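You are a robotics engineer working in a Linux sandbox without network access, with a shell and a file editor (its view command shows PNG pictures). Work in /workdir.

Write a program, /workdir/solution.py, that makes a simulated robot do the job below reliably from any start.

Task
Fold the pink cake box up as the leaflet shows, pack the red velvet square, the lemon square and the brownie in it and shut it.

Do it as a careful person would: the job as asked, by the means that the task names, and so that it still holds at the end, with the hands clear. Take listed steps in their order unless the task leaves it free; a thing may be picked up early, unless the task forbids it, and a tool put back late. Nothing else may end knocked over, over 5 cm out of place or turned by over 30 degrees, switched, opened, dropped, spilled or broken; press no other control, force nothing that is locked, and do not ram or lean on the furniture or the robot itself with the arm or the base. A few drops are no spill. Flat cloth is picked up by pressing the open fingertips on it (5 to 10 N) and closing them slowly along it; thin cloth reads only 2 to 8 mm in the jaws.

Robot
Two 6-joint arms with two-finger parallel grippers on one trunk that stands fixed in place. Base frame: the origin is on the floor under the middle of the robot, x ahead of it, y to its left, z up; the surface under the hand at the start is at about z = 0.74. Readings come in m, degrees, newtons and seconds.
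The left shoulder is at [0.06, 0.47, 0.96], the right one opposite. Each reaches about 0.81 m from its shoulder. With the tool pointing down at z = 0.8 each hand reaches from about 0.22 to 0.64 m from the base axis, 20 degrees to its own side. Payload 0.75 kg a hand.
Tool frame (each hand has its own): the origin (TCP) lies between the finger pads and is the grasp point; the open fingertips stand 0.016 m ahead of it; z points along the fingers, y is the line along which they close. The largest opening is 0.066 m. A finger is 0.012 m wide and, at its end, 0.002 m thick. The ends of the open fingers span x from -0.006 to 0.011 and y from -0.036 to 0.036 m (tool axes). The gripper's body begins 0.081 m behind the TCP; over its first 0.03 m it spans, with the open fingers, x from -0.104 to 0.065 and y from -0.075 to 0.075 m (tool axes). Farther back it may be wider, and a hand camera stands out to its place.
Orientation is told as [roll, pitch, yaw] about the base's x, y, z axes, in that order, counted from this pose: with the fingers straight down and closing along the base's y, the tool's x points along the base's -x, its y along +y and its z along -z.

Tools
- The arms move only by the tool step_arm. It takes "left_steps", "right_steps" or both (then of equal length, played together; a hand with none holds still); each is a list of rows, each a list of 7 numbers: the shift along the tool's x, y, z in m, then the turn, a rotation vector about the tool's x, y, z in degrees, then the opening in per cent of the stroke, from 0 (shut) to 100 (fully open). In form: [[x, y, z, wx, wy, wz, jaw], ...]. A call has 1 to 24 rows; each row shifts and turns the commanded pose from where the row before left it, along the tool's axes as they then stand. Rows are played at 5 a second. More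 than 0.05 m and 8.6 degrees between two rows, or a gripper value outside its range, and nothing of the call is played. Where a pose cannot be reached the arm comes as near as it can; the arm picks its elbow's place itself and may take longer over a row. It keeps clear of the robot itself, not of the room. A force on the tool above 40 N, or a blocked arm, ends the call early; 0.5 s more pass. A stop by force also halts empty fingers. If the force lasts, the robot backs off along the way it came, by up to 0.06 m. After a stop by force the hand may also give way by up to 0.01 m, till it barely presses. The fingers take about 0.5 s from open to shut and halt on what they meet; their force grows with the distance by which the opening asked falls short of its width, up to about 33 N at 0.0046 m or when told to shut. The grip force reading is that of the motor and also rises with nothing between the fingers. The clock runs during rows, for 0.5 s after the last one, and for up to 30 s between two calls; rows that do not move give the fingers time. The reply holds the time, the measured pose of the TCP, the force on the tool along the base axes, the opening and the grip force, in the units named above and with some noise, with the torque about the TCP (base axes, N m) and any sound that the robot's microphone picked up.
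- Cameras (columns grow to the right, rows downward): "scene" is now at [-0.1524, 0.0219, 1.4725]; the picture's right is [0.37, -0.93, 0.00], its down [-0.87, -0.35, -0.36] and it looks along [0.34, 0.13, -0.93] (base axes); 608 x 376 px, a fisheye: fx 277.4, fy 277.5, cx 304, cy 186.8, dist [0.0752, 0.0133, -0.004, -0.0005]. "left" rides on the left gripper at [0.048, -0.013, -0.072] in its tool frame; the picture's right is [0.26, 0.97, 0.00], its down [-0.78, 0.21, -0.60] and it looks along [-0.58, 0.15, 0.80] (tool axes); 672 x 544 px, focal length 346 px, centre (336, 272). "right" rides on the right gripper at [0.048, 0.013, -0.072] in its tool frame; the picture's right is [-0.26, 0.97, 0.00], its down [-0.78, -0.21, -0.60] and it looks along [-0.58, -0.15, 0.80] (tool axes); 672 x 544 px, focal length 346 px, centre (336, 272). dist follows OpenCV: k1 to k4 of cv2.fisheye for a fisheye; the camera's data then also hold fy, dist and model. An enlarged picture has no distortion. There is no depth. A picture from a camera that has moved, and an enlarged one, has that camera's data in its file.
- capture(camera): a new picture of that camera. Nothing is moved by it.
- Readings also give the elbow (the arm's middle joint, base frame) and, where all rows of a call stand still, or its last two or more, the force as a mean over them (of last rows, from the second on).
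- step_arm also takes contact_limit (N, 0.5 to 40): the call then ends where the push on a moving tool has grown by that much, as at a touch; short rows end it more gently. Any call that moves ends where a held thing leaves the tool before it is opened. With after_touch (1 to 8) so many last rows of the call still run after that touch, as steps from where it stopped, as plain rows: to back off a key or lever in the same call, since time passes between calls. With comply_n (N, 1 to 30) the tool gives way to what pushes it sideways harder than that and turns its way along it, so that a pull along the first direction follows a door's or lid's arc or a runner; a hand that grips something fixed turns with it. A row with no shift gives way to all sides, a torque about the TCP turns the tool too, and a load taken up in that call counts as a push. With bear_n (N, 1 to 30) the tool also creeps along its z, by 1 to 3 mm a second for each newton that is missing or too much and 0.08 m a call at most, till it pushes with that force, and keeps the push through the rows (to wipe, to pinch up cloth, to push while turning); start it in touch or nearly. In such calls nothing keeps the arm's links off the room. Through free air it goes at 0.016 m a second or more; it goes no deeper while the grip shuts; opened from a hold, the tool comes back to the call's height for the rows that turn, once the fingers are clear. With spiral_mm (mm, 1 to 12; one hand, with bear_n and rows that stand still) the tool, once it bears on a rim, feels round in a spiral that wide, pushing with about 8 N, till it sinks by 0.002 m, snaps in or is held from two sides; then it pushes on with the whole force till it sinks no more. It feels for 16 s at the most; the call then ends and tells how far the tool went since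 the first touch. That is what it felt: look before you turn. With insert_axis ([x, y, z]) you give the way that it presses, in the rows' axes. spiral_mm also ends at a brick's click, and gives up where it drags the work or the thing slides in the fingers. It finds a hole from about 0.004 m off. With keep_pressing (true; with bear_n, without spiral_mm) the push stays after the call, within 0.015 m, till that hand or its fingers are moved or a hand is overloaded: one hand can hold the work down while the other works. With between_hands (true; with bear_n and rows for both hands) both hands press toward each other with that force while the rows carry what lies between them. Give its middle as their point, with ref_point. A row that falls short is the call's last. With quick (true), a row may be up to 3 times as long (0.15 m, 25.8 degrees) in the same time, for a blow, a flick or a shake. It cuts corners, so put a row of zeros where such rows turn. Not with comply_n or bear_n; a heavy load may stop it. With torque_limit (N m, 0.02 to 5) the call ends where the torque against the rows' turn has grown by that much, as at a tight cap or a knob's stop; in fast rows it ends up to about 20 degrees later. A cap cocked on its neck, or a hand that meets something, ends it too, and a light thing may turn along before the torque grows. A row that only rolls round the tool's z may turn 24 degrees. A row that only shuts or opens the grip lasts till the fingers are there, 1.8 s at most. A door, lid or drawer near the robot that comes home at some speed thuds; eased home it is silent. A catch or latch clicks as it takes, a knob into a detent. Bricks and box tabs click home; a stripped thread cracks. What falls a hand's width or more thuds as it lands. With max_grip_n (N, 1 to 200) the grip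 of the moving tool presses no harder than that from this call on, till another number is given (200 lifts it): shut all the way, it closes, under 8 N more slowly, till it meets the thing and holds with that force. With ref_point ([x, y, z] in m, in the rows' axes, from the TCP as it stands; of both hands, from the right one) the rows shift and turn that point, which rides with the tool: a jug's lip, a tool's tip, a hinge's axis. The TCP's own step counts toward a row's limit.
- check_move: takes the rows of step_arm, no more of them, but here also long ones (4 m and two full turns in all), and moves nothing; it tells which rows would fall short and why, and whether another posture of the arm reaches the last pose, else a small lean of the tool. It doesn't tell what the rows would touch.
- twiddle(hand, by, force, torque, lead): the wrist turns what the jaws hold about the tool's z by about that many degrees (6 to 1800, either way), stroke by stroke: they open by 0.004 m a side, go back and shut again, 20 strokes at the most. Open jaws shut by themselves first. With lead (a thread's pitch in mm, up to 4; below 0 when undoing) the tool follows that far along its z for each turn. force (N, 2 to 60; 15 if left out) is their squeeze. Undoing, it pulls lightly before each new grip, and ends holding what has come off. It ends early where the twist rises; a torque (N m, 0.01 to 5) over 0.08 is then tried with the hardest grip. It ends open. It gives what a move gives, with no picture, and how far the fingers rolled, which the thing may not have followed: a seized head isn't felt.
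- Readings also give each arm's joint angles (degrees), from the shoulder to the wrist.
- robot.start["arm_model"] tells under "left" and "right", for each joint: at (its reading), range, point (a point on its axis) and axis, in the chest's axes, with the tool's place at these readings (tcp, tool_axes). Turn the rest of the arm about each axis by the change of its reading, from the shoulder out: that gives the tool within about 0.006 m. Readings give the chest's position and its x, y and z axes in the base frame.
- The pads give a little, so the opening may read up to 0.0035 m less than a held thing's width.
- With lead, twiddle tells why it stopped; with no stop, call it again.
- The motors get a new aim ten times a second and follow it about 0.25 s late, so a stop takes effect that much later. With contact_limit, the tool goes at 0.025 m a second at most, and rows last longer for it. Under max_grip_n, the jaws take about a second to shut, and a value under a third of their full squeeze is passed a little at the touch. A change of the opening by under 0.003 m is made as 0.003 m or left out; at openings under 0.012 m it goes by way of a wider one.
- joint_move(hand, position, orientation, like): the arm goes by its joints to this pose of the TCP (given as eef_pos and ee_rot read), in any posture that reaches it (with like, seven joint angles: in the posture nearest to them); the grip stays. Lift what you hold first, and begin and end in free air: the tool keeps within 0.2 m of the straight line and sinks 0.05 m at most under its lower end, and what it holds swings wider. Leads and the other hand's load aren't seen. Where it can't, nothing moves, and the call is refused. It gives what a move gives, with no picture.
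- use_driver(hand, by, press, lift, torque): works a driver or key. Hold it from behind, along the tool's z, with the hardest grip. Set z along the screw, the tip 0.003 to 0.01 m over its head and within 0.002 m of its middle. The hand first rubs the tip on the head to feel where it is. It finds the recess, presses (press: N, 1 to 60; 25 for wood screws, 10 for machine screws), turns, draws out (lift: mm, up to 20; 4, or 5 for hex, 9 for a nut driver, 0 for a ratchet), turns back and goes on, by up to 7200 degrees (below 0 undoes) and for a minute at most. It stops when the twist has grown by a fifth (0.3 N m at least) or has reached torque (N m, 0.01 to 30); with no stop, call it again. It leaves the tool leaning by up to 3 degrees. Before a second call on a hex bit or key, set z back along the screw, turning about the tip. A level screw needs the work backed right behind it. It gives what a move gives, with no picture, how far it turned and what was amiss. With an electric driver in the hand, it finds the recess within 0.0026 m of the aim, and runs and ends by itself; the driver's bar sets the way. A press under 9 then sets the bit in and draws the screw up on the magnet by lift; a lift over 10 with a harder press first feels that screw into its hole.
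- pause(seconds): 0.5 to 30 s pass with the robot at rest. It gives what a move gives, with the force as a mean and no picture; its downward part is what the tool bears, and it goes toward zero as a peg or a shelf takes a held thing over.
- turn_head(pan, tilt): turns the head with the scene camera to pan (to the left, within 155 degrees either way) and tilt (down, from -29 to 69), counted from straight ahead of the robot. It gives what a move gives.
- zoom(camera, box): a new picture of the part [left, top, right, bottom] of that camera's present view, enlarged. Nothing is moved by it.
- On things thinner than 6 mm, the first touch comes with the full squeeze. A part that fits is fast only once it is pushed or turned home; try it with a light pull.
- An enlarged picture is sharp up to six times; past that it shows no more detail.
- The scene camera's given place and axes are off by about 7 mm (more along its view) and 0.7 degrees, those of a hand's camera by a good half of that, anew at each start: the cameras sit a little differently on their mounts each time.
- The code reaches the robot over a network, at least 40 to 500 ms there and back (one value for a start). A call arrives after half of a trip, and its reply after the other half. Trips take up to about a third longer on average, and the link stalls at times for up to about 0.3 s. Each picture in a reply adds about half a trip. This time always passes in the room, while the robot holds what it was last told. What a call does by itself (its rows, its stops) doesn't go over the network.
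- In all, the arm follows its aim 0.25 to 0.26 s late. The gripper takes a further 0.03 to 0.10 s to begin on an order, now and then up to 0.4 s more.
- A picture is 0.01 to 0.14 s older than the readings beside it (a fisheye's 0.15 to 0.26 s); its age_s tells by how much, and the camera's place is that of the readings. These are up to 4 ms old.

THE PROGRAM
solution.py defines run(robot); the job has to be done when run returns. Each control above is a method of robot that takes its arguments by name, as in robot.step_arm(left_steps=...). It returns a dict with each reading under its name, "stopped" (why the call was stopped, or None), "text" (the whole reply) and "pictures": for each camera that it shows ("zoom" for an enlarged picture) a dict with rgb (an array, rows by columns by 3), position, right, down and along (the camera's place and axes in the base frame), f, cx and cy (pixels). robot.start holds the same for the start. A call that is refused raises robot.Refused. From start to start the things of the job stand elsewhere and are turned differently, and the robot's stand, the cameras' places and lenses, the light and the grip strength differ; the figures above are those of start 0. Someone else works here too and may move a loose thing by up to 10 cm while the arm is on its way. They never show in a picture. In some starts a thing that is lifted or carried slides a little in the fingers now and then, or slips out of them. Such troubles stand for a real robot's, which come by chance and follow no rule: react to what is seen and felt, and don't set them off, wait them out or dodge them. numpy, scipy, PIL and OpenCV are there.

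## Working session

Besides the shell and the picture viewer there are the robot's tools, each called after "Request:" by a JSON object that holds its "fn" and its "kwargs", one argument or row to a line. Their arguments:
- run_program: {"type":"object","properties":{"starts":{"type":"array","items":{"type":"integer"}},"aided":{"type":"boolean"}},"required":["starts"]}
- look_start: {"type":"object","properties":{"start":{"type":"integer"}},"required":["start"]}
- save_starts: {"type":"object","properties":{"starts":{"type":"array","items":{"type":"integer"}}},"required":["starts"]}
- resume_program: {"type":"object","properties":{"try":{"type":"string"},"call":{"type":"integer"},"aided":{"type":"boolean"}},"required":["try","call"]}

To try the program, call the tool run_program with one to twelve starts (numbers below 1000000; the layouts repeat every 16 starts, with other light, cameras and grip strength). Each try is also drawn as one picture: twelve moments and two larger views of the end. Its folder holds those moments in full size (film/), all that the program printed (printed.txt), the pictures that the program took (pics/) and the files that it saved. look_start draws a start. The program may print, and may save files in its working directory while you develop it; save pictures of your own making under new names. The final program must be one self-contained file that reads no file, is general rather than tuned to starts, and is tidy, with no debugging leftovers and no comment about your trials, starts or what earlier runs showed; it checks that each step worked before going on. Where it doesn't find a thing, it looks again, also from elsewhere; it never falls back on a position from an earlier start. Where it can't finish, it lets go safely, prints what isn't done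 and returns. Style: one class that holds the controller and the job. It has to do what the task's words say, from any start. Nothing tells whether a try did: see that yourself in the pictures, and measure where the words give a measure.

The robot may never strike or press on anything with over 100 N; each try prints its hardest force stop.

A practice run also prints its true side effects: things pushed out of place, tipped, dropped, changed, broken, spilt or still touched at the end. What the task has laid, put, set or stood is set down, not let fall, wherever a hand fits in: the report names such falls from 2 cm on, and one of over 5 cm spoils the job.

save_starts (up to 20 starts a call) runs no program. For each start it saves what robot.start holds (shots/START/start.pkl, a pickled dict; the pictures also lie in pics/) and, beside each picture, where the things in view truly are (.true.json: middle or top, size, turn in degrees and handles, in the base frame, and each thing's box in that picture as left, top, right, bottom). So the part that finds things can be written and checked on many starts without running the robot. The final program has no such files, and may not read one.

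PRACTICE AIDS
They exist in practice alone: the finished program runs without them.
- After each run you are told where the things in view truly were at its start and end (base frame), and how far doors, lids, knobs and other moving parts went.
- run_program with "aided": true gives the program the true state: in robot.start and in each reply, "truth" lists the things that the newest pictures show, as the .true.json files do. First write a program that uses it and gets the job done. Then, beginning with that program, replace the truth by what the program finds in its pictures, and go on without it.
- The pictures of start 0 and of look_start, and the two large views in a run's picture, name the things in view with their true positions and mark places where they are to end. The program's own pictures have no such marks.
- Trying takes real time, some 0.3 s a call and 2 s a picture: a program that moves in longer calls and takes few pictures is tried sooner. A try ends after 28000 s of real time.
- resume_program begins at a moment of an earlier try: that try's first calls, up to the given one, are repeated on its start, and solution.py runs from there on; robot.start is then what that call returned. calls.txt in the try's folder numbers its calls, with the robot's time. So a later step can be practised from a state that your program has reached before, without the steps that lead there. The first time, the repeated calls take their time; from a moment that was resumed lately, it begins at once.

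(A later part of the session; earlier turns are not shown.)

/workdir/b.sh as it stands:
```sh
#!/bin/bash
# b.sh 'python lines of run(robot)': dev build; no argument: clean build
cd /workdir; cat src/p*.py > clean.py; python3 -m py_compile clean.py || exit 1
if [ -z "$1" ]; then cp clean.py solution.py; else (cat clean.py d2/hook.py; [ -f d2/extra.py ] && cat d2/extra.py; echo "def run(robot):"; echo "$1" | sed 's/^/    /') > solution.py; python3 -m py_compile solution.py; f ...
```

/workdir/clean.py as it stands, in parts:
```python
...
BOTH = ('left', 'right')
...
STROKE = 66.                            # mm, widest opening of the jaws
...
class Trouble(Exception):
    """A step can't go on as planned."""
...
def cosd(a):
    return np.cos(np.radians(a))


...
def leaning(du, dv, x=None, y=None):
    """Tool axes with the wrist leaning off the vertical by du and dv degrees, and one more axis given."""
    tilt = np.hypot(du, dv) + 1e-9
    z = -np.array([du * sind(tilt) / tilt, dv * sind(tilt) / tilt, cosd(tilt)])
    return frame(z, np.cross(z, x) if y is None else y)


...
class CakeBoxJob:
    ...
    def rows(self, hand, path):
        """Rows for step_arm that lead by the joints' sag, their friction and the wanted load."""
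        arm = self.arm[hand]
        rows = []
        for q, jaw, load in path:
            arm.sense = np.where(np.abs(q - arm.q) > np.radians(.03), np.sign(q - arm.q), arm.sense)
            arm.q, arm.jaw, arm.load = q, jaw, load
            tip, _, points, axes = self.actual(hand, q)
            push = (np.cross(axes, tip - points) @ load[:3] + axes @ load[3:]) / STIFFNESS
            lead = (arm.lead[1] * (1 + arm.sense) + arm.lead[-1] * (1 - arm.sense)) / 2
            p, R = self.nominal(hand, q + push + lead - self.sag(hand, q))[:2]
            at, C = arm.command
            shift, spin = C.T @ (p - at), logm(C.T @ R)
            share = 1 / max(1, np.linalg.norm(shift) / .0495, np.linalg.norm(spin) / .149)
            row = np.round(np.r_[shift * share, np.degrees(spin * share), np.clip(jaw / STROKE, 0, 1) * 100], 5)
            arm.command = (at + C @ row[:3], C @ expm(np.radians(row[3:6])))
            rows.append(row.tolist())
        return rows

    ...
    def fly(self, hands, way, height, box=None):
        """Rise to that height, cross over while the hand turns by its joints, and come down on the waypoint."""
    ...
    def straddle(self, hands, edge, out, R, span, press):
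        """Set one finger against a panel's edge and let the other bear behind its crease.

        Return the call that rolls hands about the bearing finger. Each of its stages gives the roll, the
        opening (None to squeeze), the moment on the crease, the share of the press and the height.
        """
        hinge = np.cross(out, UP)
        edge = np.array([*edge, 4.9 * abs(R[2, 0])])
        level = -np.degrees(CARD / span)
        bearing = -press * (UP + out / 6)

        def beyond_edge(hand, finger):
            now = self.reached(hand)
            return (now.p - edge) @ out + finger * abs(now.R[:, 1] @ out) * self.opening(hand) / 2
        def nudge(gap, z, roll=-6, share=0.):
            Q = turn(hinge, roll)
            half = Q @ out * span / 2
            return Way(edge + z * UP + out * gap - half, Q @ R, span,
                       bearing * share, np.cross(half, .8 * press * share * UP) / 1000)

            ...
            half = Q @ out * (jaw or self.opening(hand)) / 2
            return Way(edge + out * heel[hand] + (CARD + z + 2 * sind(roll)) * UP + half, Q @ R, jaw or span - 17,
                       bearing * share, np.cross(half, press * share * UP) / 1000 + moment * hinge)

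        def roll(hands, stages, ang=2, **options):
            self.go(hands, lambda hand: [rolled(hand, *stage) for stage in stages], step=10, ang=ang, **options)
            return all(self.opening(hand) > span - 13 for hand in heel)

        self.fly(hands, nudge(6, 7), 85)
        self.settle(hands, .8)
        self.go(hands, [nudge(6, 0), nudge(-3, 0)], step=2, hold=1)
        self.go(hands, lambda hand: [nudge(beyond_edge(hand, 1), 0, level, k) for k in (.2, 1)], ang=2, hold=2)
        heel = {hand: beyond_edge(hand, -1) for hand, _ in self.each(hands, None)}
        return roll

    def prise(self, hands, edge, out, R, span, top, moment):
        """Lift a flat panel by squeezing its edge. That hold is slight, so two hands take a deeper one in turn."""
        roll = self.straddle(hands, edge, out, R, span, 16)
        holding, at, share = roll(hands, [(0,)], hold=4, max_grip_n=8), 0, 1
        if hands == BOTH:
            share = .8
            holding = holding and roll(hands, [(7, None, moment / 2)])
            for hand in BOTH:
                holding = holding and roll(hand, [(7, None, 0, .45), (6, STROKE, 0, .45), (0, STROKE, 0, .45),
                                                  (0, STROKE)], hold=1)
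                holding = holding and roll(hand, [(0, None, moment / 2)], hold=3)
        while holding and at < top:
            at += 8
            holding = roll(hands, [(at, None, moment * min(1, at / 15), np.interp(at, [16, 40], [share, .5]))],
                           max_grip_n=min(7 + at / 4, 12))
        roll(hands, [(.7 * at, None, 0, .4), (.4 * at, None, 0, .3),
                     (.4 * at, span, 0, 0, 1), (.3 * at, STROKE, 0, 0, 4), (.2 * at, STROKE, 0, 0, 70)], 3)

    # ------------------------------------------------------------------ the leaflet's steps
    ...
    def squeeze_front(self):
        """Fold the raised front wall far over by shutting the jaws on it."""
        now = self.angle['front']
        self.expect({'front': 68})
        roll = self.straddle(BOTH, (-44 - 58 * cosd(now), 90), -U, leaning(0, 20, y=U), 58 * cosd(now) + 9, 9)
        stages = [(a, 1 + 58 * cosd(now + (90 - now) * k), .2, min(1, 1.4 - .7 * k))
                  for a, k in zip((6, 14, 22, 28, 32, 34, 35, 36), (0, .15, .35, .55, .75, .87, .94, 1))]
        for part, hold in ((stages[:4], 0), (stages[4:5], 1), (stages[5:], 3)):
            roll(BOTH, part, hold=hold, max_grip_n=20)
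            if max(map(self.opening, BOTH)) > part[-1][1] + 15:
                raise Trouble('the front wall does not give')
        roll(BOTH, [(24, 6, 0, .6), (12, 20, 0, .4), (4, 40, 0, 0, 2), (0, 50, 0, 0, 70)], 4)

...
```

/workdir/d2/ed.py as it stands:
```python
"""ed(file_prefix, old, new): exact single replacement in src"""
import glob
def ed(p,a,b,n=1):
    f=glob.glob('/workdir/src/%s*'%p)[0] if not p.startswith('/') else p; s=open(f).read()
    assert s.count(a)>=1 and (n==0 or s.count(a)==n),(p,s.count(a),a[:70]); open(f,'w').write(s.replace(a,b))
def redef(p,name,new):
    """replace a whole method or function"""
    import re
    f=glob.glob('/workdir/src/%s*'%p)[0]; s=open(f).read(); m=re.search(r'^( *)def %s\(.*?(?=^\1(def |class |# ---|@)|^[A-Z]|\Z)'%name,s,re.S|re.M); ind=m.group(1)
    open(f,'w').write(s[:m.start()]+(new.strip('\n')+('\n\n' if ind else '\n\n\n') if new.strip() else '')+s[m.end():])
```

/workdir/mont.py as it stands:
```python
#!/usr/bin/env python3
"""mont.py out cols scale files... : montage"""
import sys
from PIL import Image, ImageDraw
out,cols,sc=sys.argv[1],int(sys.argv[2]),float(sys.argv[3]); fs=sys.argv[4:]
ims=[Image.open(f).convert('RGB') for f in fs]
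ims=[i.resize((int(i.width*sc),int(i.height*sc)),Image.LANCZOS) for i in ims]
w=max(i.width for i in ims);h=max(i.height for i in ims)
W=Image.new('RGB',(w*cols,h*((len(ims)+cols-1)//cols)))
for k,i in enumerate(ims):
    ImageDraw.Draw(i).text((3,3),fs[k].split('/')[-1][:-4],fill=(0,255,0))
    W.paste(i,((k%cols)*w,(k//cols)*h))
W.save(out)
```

```bash
cd /workdir; d=runs/153_start116; awk '$1>=470 && $1<=570' $d/calls.txt | tr '\n' ';' | sed 's/ s / /g; s/step_arm/sa/g'; python3 mont.py /tmp/m.png 5 0.5 $d/pics/{528_zoom,532_left,548_zoom,555_right,570_zoom,585_zoom,592_left,606_zoom,613_left,630_zoom}.png
```

```text
470 1127.3 sa;471 1129.4 sa;472 1130.7 sa;473 1131.0 capture;474 1132.8 sa;475 1134.1 sa;476 1136.0 sa;477 1137.4 sa;478 1141.3 sa;479 1147.0 sa;480 1151.3 sa;481 1152.7 sa;482 1154.0 sa;483 1156.7 sa;484 1158.7 sa;485 1160.7 sa;486 1165.1 sa;487 1170.9 sa;488 1171.3 zoom;489 1178.0 sa;490 1180.1 sa;491 1181.4 sa;492 1182.7 sa;493 1184.0 sa;494 1185.3 sa;495 1185.8 capture;496 1187.5 sa;497 1189.5 sa;498 1193.4 sa;499 1199.3 sa;500 1202.8 sa;501 1204.2 sa;502 1205.5 sa;503 1208.3 sa;504 1209.5 sa;505 1210.8 sa;506 1212.7 sa;507 1215.4 sa;508 1219.7 sa;509 1225.4 sa;510 1225.8 zoom;511 1232.5 sa;512 1233.8 sa;513 1235.1 sa;514 1236.4 sa;515 1237.7 sa;516 1241.0 sa;517 1242.4 sa;518 1243.7 sa;519 1244.9 sa;520 1246.3 sa;521 1251.0 sa;522 1253.7 sa;523 1259.4 sa;524 1259.8 zoom;525 1266.5 sa;526 1268.6 sa;527 1269.9 sa;528 1271.2 sa;529 1272.4 sa;530 1273.6 sa;531 1274.1 capture;532 1275.9 sa;533 1277.8 sa;534 1279.1 sa;535 1283.0 sa;536 1285.5 sa;537 1286.6 joint_move;538 1287.7 joint_move;539 1290.4 sa;540 1293.1 sa;541 1295.0 sa;542 1300.8 sa;543 1302.5 sa;544 1302.8 zoom;545 1304.0 zoom;546 1310.2 sa;547 1312.3 sa;548 1313.7 sa;549 1315.0 sa;550 1316.2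 sa;551 1316.6 capture;552 1318.4 sa;553 1319.7 sa;554 1321.5 sa;555 1322.9 sa;556 1326.8 sa;557 1332.6 sa;558 1337.2 sa;559 1338.5 sa;560 1339.7 sa;561 1342.5 sa;562 1343.7 sa;563 1345.0 sa;564 1347.0 sa;565 1348.9 sa;566 1353.2 sa;567 1358.8 sa;568 1359.2 zoom;569 1364.1 sa;570 1365.4 sa;
```

View /tmp/m.png

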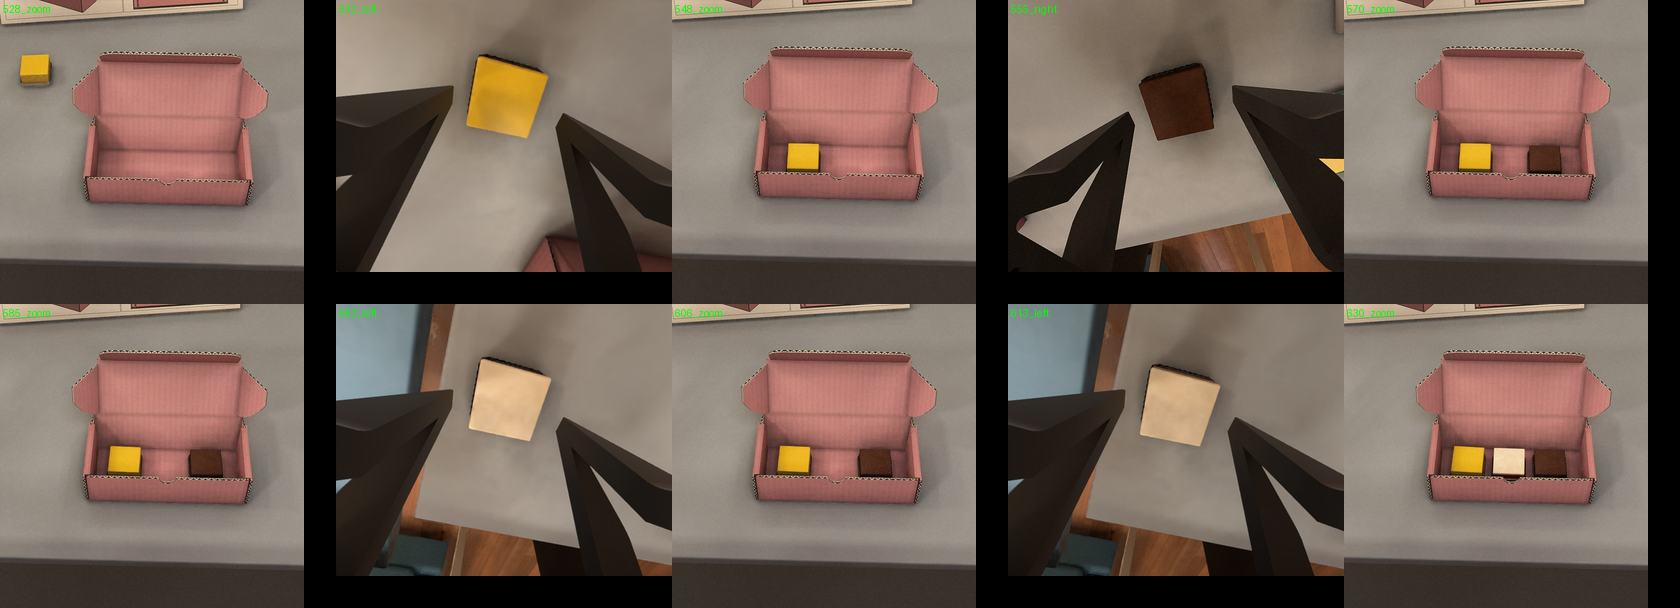

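```bash
cd /workdir; cat > /tmp/e.py <<'E'
exec(open('d2/ed.py').read())
ed('p4','''        Return the call that rolls hands about the bearing finger. Each of its stages gives the roll, the
        opening (None to squeeze), the moment on the crease, the share of the press and the height.
''','''        Return the call that rolls hands about the bearing finger, and the one that eases them off from a roll.
        A stage gives the roll, the opening (None to squeeze), the moment on the crease, the share of the press
        and the height.
''')
ed('p4','''        self.fly(hands, nudge(6, 7), 85)
''','''        def ease_off(at):
            roll(hands, [(.7 * at, None, 0, .4), (.4 * at, None, 0, .3),
                         (.4 * at, span, 0, 0, 1), (.3 * at, STROKE, 0, 0, 4), (.2 * at, STROKE, 0, 0, 70)], 3)

        self.fly(hands, nudge(6, 7), 85)
''')
ed('p4','''        return roll

''','''        return roll, ease_off

''')
ed('p4',"        roll = self.straddle(hands, edge, out, R, span, 16)\n","        roll, ease_off = self.straddle(hands, edge, out, R, span, 16)\n")
ed('p4','''                           max_grip_n=min(7 + at / 4, 12))
        roll(hands, [(.7 * at, None, 0, .4), (.4 * at, None, 0, .3),
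                     (.4 * at, span, 0, 0, 1), (.3 * at, STROKE, 0, 0, 4), (.2 * at, STROKE, 0, 0, 70)], 3)
''','''                           max_grip_n=min(7 + at / 4, 12))
        ease_off(at)
''')
ed('p4','''        roll = self.straddle(BOTH, (-44 - 58 * cosd(now), 90), -U, leaning(0, 20, y=U), 58 * cosd(now) + 9, 9)
''','''        width = 58 * cosd(now)
        roll, ease_off = self.straddle(BOTH, (-44 - width, 90), -U, leaning(0, 20, y=U), width + 9, 9)
''')
ed('p4','''                raise Trouble('the front wall does not give')
''','''                ease_off(part[-1][0])
                raise Trouble('the front wall does not give')
''')
E
python3 /tmp/e.py; ./b.sh "global QUIET; QUIET=True; s=begin(robot); play(s,None,'raise_front')"; python3 d2/mock.py 0 0 0 2>&1 | tail -3; awk 'length>120' clean.py
```

```text
   shut_lid:1381 L flap 2, R flap 2
   shut_lid:1382 L flap 2, R flap 2
rows 4720
```

Request:
{"fn": "run_program", "kwargs": {
  "starts": [118,109,43,16],
  "aided": true
}}

```text
start 118: the program ran to its end; ended at 323 s after 169 calls; force stops 0; side effects: none; picture: runs/154_start118/film.png
truly, at the start (base frame, m): pink cake box middle [0.334, -0.056, 0.741], turned -74.0 degrees; red velvet square middle [0.399, 0.254, 0.755], turned -17.0 degrees; pink cake box inside top [0.338, -0.055, 0.743], turned -74.0 degrees; lemon square middle [0.297, 0.242, 0.754], turned 77.0 degrees; brownie middle [0.281, -0.306, 0.752], turned -174.0 degrees; pink cake box left wall top middle [0.286, 0.107, 0.741], turned to -0.0 degrees (shut 90.0, open 0.0); pink cake box left back ear middle [0.368, 0.083, 0.741], turned to 0.0 degrees (shut 90.0, open 0.0); pink cake box left inner wall middle [0.277, 0.137, 0.741], turned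 to -0.0 degrees (shut 90.0, open 0.0); pink cake box left outer wall middle [0.295, 0.076, 0.741], turned to -0.0 degrees (shut 90.0, open 0.0); pink cake box left lid wing middle [0.439, 0.098, 0.741], turned to 0.0 degrees (shut 90.0, open 0.0); pink cake box left front ear middle [0.231, 0.043, 0.741], turned to -0.0 degrees (shut 90.0, open 0.0); pink cake box front wall middle [0.264, -0.077, 0.741], turned to -0.0 degrees (shut 90.0, open 0.0); pink cake box back wall middle [0.404, -0.035, 0.741], turned to -0.0 degrees (shut 90.0, open 0.0); pink cake box lid middle [0.473, -0.015, 0.741], turned to -0.0 degrees (shut 90.0, open 0.0); pink cake box right front ear middle [0.301, -0.195, 0.741], turned to -0.0 degrees (shut 90.0, open 0.0); pink cake box right outer wall middle [0.373, -0.188, 0.741], turned to -0.0 degrees (shut 90.0, open 0.0)
truly, at the end (base frame, m): pink cake box middle [0.376, -0.002, 0.742], turned -90.0 degrees; red velvet square middle [0.612, 0.249, 0.755], turned 5.0 degrees; pink cake box inside top [0.38, -0.002, 0.743], turned -90.0 degrees; lemon square middle [0.543, 0.239, 0.754], turned 5.0 degrees; brownie middle [0.327, -0.34, 0.752], turned -96.0 degrees; push pop lid middle [0.38, 0.423, 0.754], turned -90.0 degrees; butter cube middle [0.265, -0.483, 0.757], turned -85.0 degrees; creaming paddle middle [0.395, -0.51, 0.786], turned 0.0 degrees; push pop lid middle [0.47, 0.423, 0.754], turned -90.0 degrees; swirl-topped sponge middle [0.387, 0.522, 0.766], turned -90.0 degrees; butter plate middle [0.265, -0.51, 0.744], turned -90.0 degrees; butter cube middle [0.265, -0.537, 0.757], turned -94.0 degrees; pink cake box left inner wall middle [0.378, 0.199, 0.742], turned to -0.0 degrees (shut 90.0, open 0.0); pink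 cake box right inner wall middle [0.375, -0.204, 0.742], turned to 0.0 degrees (shut 90.0, open 0.0); flat-topped sponge middle [0.463, 0.522, 0.761], turned -90.0 degrees; pink cake box left wall top middle [0.377, 0.168, 0.742], turned to -0.0 degrees (shut 90.0, open 0.0)
truly, parts that move: pink cake box left wall top turns from 90 (shut) to 0 (open) degrees: -0 at the start, -0 to -0 on the way, -0 at the end; pink cake box left back ear turns from 90 (shut) to 0 (open) degrees: 0 at the start, 0 to 0.2 on the way, 0 at the end; pink cake box left inner wall turns from 90 (shut) to 0 (open) degrees: -0 at the start, -0 to -0 on the way, -0 at the end; pink cake box left outer wall turns from 90 (shut) to 0 (open) degrees: -0 at the start, -0 to -0 on the way, 0 at the end; pink cake box left lid wing turns from 90 (shut) to 0 (open) degrees: 0 at the start, 0 to 0.1 on the way, 0.1 at the end; pink cake box left front ear turns from 90 (shut) to 0 (open) degrees: -0 at the start, -0 to -0 on the way, 0 at the end; pink cake box front wall turns from 90 (shut) to 0 (open) degrees: -0 at the start, -0 to 121.5 on the way, 65.3 at the end; pink cake box back wall turns from 90 (shut) to 0 (open) degrees: -0 at the start, -0 to -0 on the way, 0 at the end
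b pacaL pacaB pacaR slbl prfr slbl sqfr end #169 sim 322s real 539s cpu 12s

start 109: the program ran to its end; ended at 223 s after 130 calls; force stops 0; side effects: none; picture: runs/154_start109/film.png
truly, at the start (base frame, m): pink cake box middle [0.347, 0.011, 0.741], turned -114.0 degrees; red velvet square middle [0.294, 0.311, 0.755], turned -76.0 degrees; pink cake box inside top [0.35, 0.009, 0.743], turned -114.0 degrees; lemon square middle [0.469, 0.316, 0.754], turned 116.0 degrees; brownie middle [0.552, -0.286, 0.752], turned 126.0 degrees; pink cake box right back ear middle [0.361, -0.131, 0.741], turned to 0.0 degrees (shut 90.0, open 0.0); pink cake box right outer wall middle [0.291, -0.115, 0.741], turned to -0.0 degrees (shut 90.0, open 0.0); pink cake box right wall top middle [0.278, -0.144, 0.741], turned to -0.0 degrees (shut 90.0, open 0.0); pink cake box right inner wall middle [0.265, -0.173, 0.741], turned to 0.0 degrees (shut 90.0, open 0.0); pink cake box right lid wing middle [0.43, -0.155, 0.741], turned to 0.0 degrees (shut 90.0, open 0.0); pink cake box right front ear middle [0.231, -0.073, 0.741], turned to -0.0 degrees (shut 90.0, open 0.0); pink cake box back wall middle [0.413, -0.019, 0.741], turned to -0.0 degrees (shut 90.0, open 0.0); pink cake box left inner wall middle [0.429, 0.195, 0.741], turned to -0.0 degrees (shut 90.0, open 0.0); pink cake box lid middle [0.479, -0.048, 0.741], turned to -0.0 degrees (shut 90.0, open 0.0); pink cake box front wall middle [0.28, 0.041, 0.741], turned to -0.0 degrees (shut 90.0, open 0.0); pink cake box left wall top middle [0.416, 0.166, 0.741], turned to -0.0 degrees (shut 90.0, open 0.0)
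truly, at the end (base frame, m): pink cake box middle [0.394, 0.001, 0.742], turned -94.0 degrees; red velvet square middle [0.332, 0.335, 0.755], turned -174.0 degrees; pink cake box inside top [0.398, 0.0, 0.743], turned -94.0 degrees; lemon square middle [0.465, 0.335, 0.754], turned 96.0 degrees; brownie middle [0.609, -0.212, 0.752], turned 125.0 degrees; butter cube middle [0.315, -0.433, 0.757], turned -85.0 degrees; butter plate middle [0.315, -0.46, 0.744], turned -90.0 degrees; butter cube middle [0.315, -0.487, 0.757], turned -94.0 degrees; creaming paddle middle [0.445, -0.46, 0.786], turned 0.0 degrees; push pop lid middle [0.43, 0.473, 0.754], turned -90.0 degrees; pink cake box right inner wall middle [0.38, -0.2, 0.742], turned to 0.0 degrees (shut 90.0, open 0.0); pink cake box left inner wall middle [0.409, 0.201, 0.742], turned to -0.0 degrees (shut 90.0, open 0.0); pink cake box right wall top middle [0.382, -0.169, 0.742], turned to 0.0 degrees (shut 90.0, open 0.0); swirl-topped sponge middle [0.437, 0.572, 0.766], turned -90.0 degrees; pink cake box left wall top middle [0.406, 0.17, 0.742], turned to 0.0 degrees (shut 90.0, open 0.0); pink cake box left front ear middle [0.347, 0.128, 0.766], turned to -0.4 degrees (shut 90.0, open 0.0)
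truly, parts that move: pink cake box right back ear turns from 90 (shut) to 0 (open) degrees: 0 at the start, 0 to 0.2 on the way, 0.2 at the end; pink cake box right outer wall turns from 90 (shut) to 0 (open) degrees: -0 at the start, -0 to -0 on the way, -0 at the end; pink cake box right wall top turns from 90 (shut) to 0 (open) degrees: -0 at the start, -0 to -0 on the way, 0 at the end; pink cake box right inner wall turns from 90 (shut) to 0 (open) degrees: 0 at the start, 0 to 0 on the way, 0 at the end; pink cake box right lid wing turns from 90 (shut) to 0 (open) degrees: 0 at the start, 0 to 0.1 on the way, 0.1 at the end; pink cake box right front ear turns from 90 (shut) to 0 (open) degrees: -0 at the start, -0 to -0 on the way, 0 at the end; pink cake box back wall turns from 90 (shut) to 0 (open) degrees: -0 at the start, -0 to -0 on the way, 0 at the end; pink cake box left inner wall turns from 90 (shut) to 0 (open) degrees: -0 at the start, -0 to -0 on the way, -0 at the end
b pacaL [park_cake: the brownie was not between the fingers] pacaB pacaR slbl prfr sqfr end #130 sim 222s real 388s cpu 11s

start 43: the program ran to its end; ended at 296 s after 172 calls; force stops 0; side effects: none; picture: runs/154_start43/film.png
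truly, at the start (base frame, m): pink cake box middle [0.319, -0.016, 0.741], turned -82.0 degrees; red velvet square middle [0.329, 0.267, 0.755], turned -53.0 degrees; pink cake box inside top [0.323, -0.016, 0.743], turned -82.0 degrees; lemon square middle [0.465, 0.267, 0.754], turned 84.0 degrees; brownie middle [0.424, -0.316, 0.752], turned -95.0 degrees; pink cake box right outer wall middle [0.338, -0.152, 0.741], turned to -0.0 degrees (shut 90.0, open 0.0); pink cake box right back ear middle [0.407, -0.129, 0.741], turned to 0.0 degrees (shut 90.0, open 0.0); pink cake box right wall top middle [0.343, -0.184, 0.741], turned to -0.0 degrees (shut 90.0, open 0.0); pink cake box right front ear middle [0.266, -0.149, 0.741], turned to -0.0 degrees (shut 90.0, open 0.0); pink cake box right inner wall middle [0.347, -0.216, 0.741], turned to 0.0 degrees (shut 90.0, open 0.0); pink cake box back wall middle [0.392, -0.006, 0.741], turned to -0.0 degrees (shut 90.0, open 0.0); pink cake box front wall middle [0.247, -0.026, 0.741], turned to -0.0 degrees (shut 90.0, open 0.0); pink cake box left wall top middle [0.296, 0.152, 0.741], turned to -0.0 degrees (shut 90.0, open 0.0); pink cake box left outer wall middle [0.3, 0.12, 0.741], turned to -0.0 degrees (shut 90.0, open 0.0); pink cake box left inner wall middle [0.291, 0.183, 0.741], turned to -0.0 degrees (shut 90.0, open 0.0); pink cake box right lid wing middle [0.478, -0.113, 0.741], turned to 0.0 degrees (shut 90.0, open 0.0)
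truly, at the end (base frame, m): pink cake box middle [0.38, 0.0, 0.742], turned -91.0 degrees; red velvet square middle [0.609, 0.265, 0.755], turned -84.0 degrees; pink cake box inside top [0.384, 0.0, 0.743], turned -91.0 degrees; lemon square middle [0.544, 0.267, 0.754], turned 96.0 degrees; brownie middle [0.421, -0.338, 0.752], turned -96.0 degrees; push pop lid middle [0.38, 0.423, 0.754], turned -90.0 degrees; butter cube middle [0.265, -0.483, 0.757], turned -85.0 degrees; creaming paddle middle [0.395, -0.51, 0.786], turned 0.0 degrees; push pop lid middle [0.47, 0.423, 0.754], turned -90.0 degrees; swirl-topped sponge middle [0.387, 0.522, 0.766], turned -90.0 degrees; butter plate middle [0.265, -0.51, 0.744], turned -90.0 degrees; butter cube middle [0.265, -0.537, 0.757], turned -94.0 degrees; pink cake box right inner wall middle [0.376, -0.202, 0.742], turned to 0.0 degrees (shut 90.0, open 0.0); pink cake box left inner wall middle [0.383, 0.201, 0.742], turned to 0.0 degrees (shut 90.0, open 0.0); sponge board middle [0.425, 0.56, 0.744], turned -90.0 degrees; pink cake box right wall top middle [0.377, -0.17, 0.742], turned to 0.0 degrees (shut 90.0, open 0.0)
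truly, parts that move: pink cake box right outer wall turns from 90 (shut) to 0 (open) degrees: -0 at the start, -0 to -0 on the way, -0 at the end; pink cake box right back ear turns from 90 (shut) to 0 (open) degrees: 0 at the start, 0 to 0.1 on the way, 0.1 at the end; pink cake box right wall top turns from 90 (shut) to 0 (open) degrees: -0 at the start, -0 to -0 on the way, 0 at the end; pink cake box right front ear turns from 90 (shut) to 0 (open) degrees: -0 at the start, -0 to -0 on the way, 0 at the end; pink cake box right inner wall turns from 90 (shut) to 0 (open) degrees: 0 at the start, 0 to 0 on the way, 0 at the end; pink cake box back wall turns from 90 (shut) to 0 (open) degrees: -0 at the start, -0 to -0 on the way, 0 at the end; pink cake box front wall turns from 90 (shut) to 0 (open) degrees: -0 at the start, -0 to 122.7 on the way, 64.5 at the end; pink cake box left wall top turns from 90 (shut) to 0 (open) degrees: -0 at the start, -0 to -0 on the way, 0 at the end
b pacaL pacaB pacaR slbl prfr [squeeze_front: the front wall does not give] sqfr slbl sqfr end #172 sim 296s real 514s cpu 13s

start 16: the program ran to its end; ended at 310 s after 163 calls; force stops 0; side effects: none; picture: runs/154_start16/film.png
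truly, at the start (base frame, m): pink cake box middle [0.397, -0.014, 0.741], turned -79.0 degrees; red velvet square middle [0.295, 0.29, 0.755], turned 57.0 degrees; pink cake box inside top [0.401, -0.013, 0.743], turned -79.0 degrees; lemon square middle [0.461, 0.26, 0.754], turned -25.0 degrees; brownie middle [0.338, -0.296, 0.752], turned -91.0 degrees; pink cake box front wall middle [0.325, -0.028, 0.741], turned to -0.0 degrees (shut 90.0, open 0.0); pink cake box right front ear middle [0.351, -0.149, 0.741], turned to -0.0 degrees (shut 90.0, open 0.0); pink cake box right outer wall middle [0.423, -0.149, 0.741], turned to -0.0 degrees (shut 90.0, open 0.0); pink cake box right wall top middle [0.429, -0.18, 0.741], turned to -0.0 degrees (shut 90.0, open 0.0); pink cake box back wall middle [0.469, 0.0, 0.741], turned to -0.0 degrees (shut 90.0, open 0.0); pink cake box right back ear middle [0.491, -0.122, 0.741], turned to 0.0 degrees (shut 90.0, open 0.0); pink cake box left wall top middle [0.364, 0.153, 0.741], turned to -0.0 degrees (shut 90.0, open 0.0); pink cake box left inner wall middle [0.358, 0.184, 0.741], turned to 0.0 degrees (shut 90.0, open 0.0); pink cake box right inner wall middle [0.435, -0.211, 0.741], turned to 0.0 degrees (shut 90.0, open 0.0); pink cake box left front ear middle [0.303, 0.094, 0.741], turned to -0.0 degrees (shut 90.0, open 0.0); pink cake box left outer wall middle [0.371, 0.121, 0.741], turned to -0.0 degrees (shut 90.0, open 0.0)
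truly, at the end (base frame, m): pink cake box middle [0.381, 0.002, 0.742], turned -89.0 degrees; red velvet square middle [0.61, 0.28, 0.755], turned 6.0 degrees; pink cake box inside top [0.385, 0.003, 0.743], turned -89.0 degrees; lemon square middle [0.544, 0.258, 0.754], turned -84.0 degrees; brownie middle [0.334, -0.34, 0.752], turned -6.0 degrees; butter cube middle [0.315, -0.483, 0.757], turned -85.0 degrees; push pop lid middle [0.43, 0.423, 0.754], turned -90.0 degrees; butter plate middle [0.315, -0.51, 0.744], turned -90.0 degrees; butter cube middle [0.315, -0.537, 0.757], turned -94.0 degrees; creaming paddle middle [0.445, -0.51, 0.786], turned 0.0 degrees; swirl-topped sponge middle [0.437, 0.522, 0.766], turned -90.0 degrees; pink cake box left inner wall middle [0.376, 0.204, 0.742], turned to -0.0 degrees (shut 90.0, open 0.0); pink cake box right inner wall middle [0.387, -0.199, 0.742], turned to -0.0 degrees (shut 90.0, open 0.0); push pop lid middle [0.52, 0.423, 0.754], turned -90.0 degrees; pink cake box left wall top middle [0.377, 0.172, 0.742], turned to 0.0 degrees (shut 90.0, open 0.0); pink cake box right wall top middle [0.386, -0.167, 0.742], turned to -0.0 degrees (shut 90.0, open 0.0)
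truly, parts that move: pink cake box front wall turns from 90 (shut) to 0 (open) degrees: -0 at the start, -0 to 122.5 on the way, 66.3 at the end; pink cake box right front ear turns from 90 (shut) to 0 (open) degrees: -0 at the start, -0 to -0 on the way, 0 at the end; pink cake box right outer wall turns from 90 (shut) to 0 (open) degrees: -0 at the start, -0 to -0 on the way, 0 at the end; pink cake box right wall top turns from 90 (shut) to 0 (open) degrees: -0 at the start, -0 to -0 on the way, -0 at the end; pink cake box back wall turns from 90 (shut) to 0 (open) degrees: -0 at the start, -0.1 to 0.1 on the way, -0 at the end; pink cake box right back ear turns from 90 (shut) to 0 (open) degrees: 0 at the start, 0 to 0 on the way, 0 at the end; pink cake box left wall top turns from 90 (shut) to 0 (open) degrees: -0 at the start, -0 to -0 on the way, 0 at the end; pink cake box left inner wall turns from 90 (shut) to 0 (open) degrees: 0 at the start, 0 to 0 on the way, -0 at the end
b pacaL pacaB [park_cake: the red velvet square was not between the fingers] pacaR pacaR slbl prfr slbl sqfr end #163 sim 309s real 505s cpu 14s
```

```bash
cd /workdir; ./b.sh; awk 'length>120' solution.py; grep -c -i -E "truth|pickle" solution.py; rm -rf src_155; cp -r src src_155; md5sum solution.py
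```

```text
0
6c612330e03e58af15a862b503182cb2  solution.py
```

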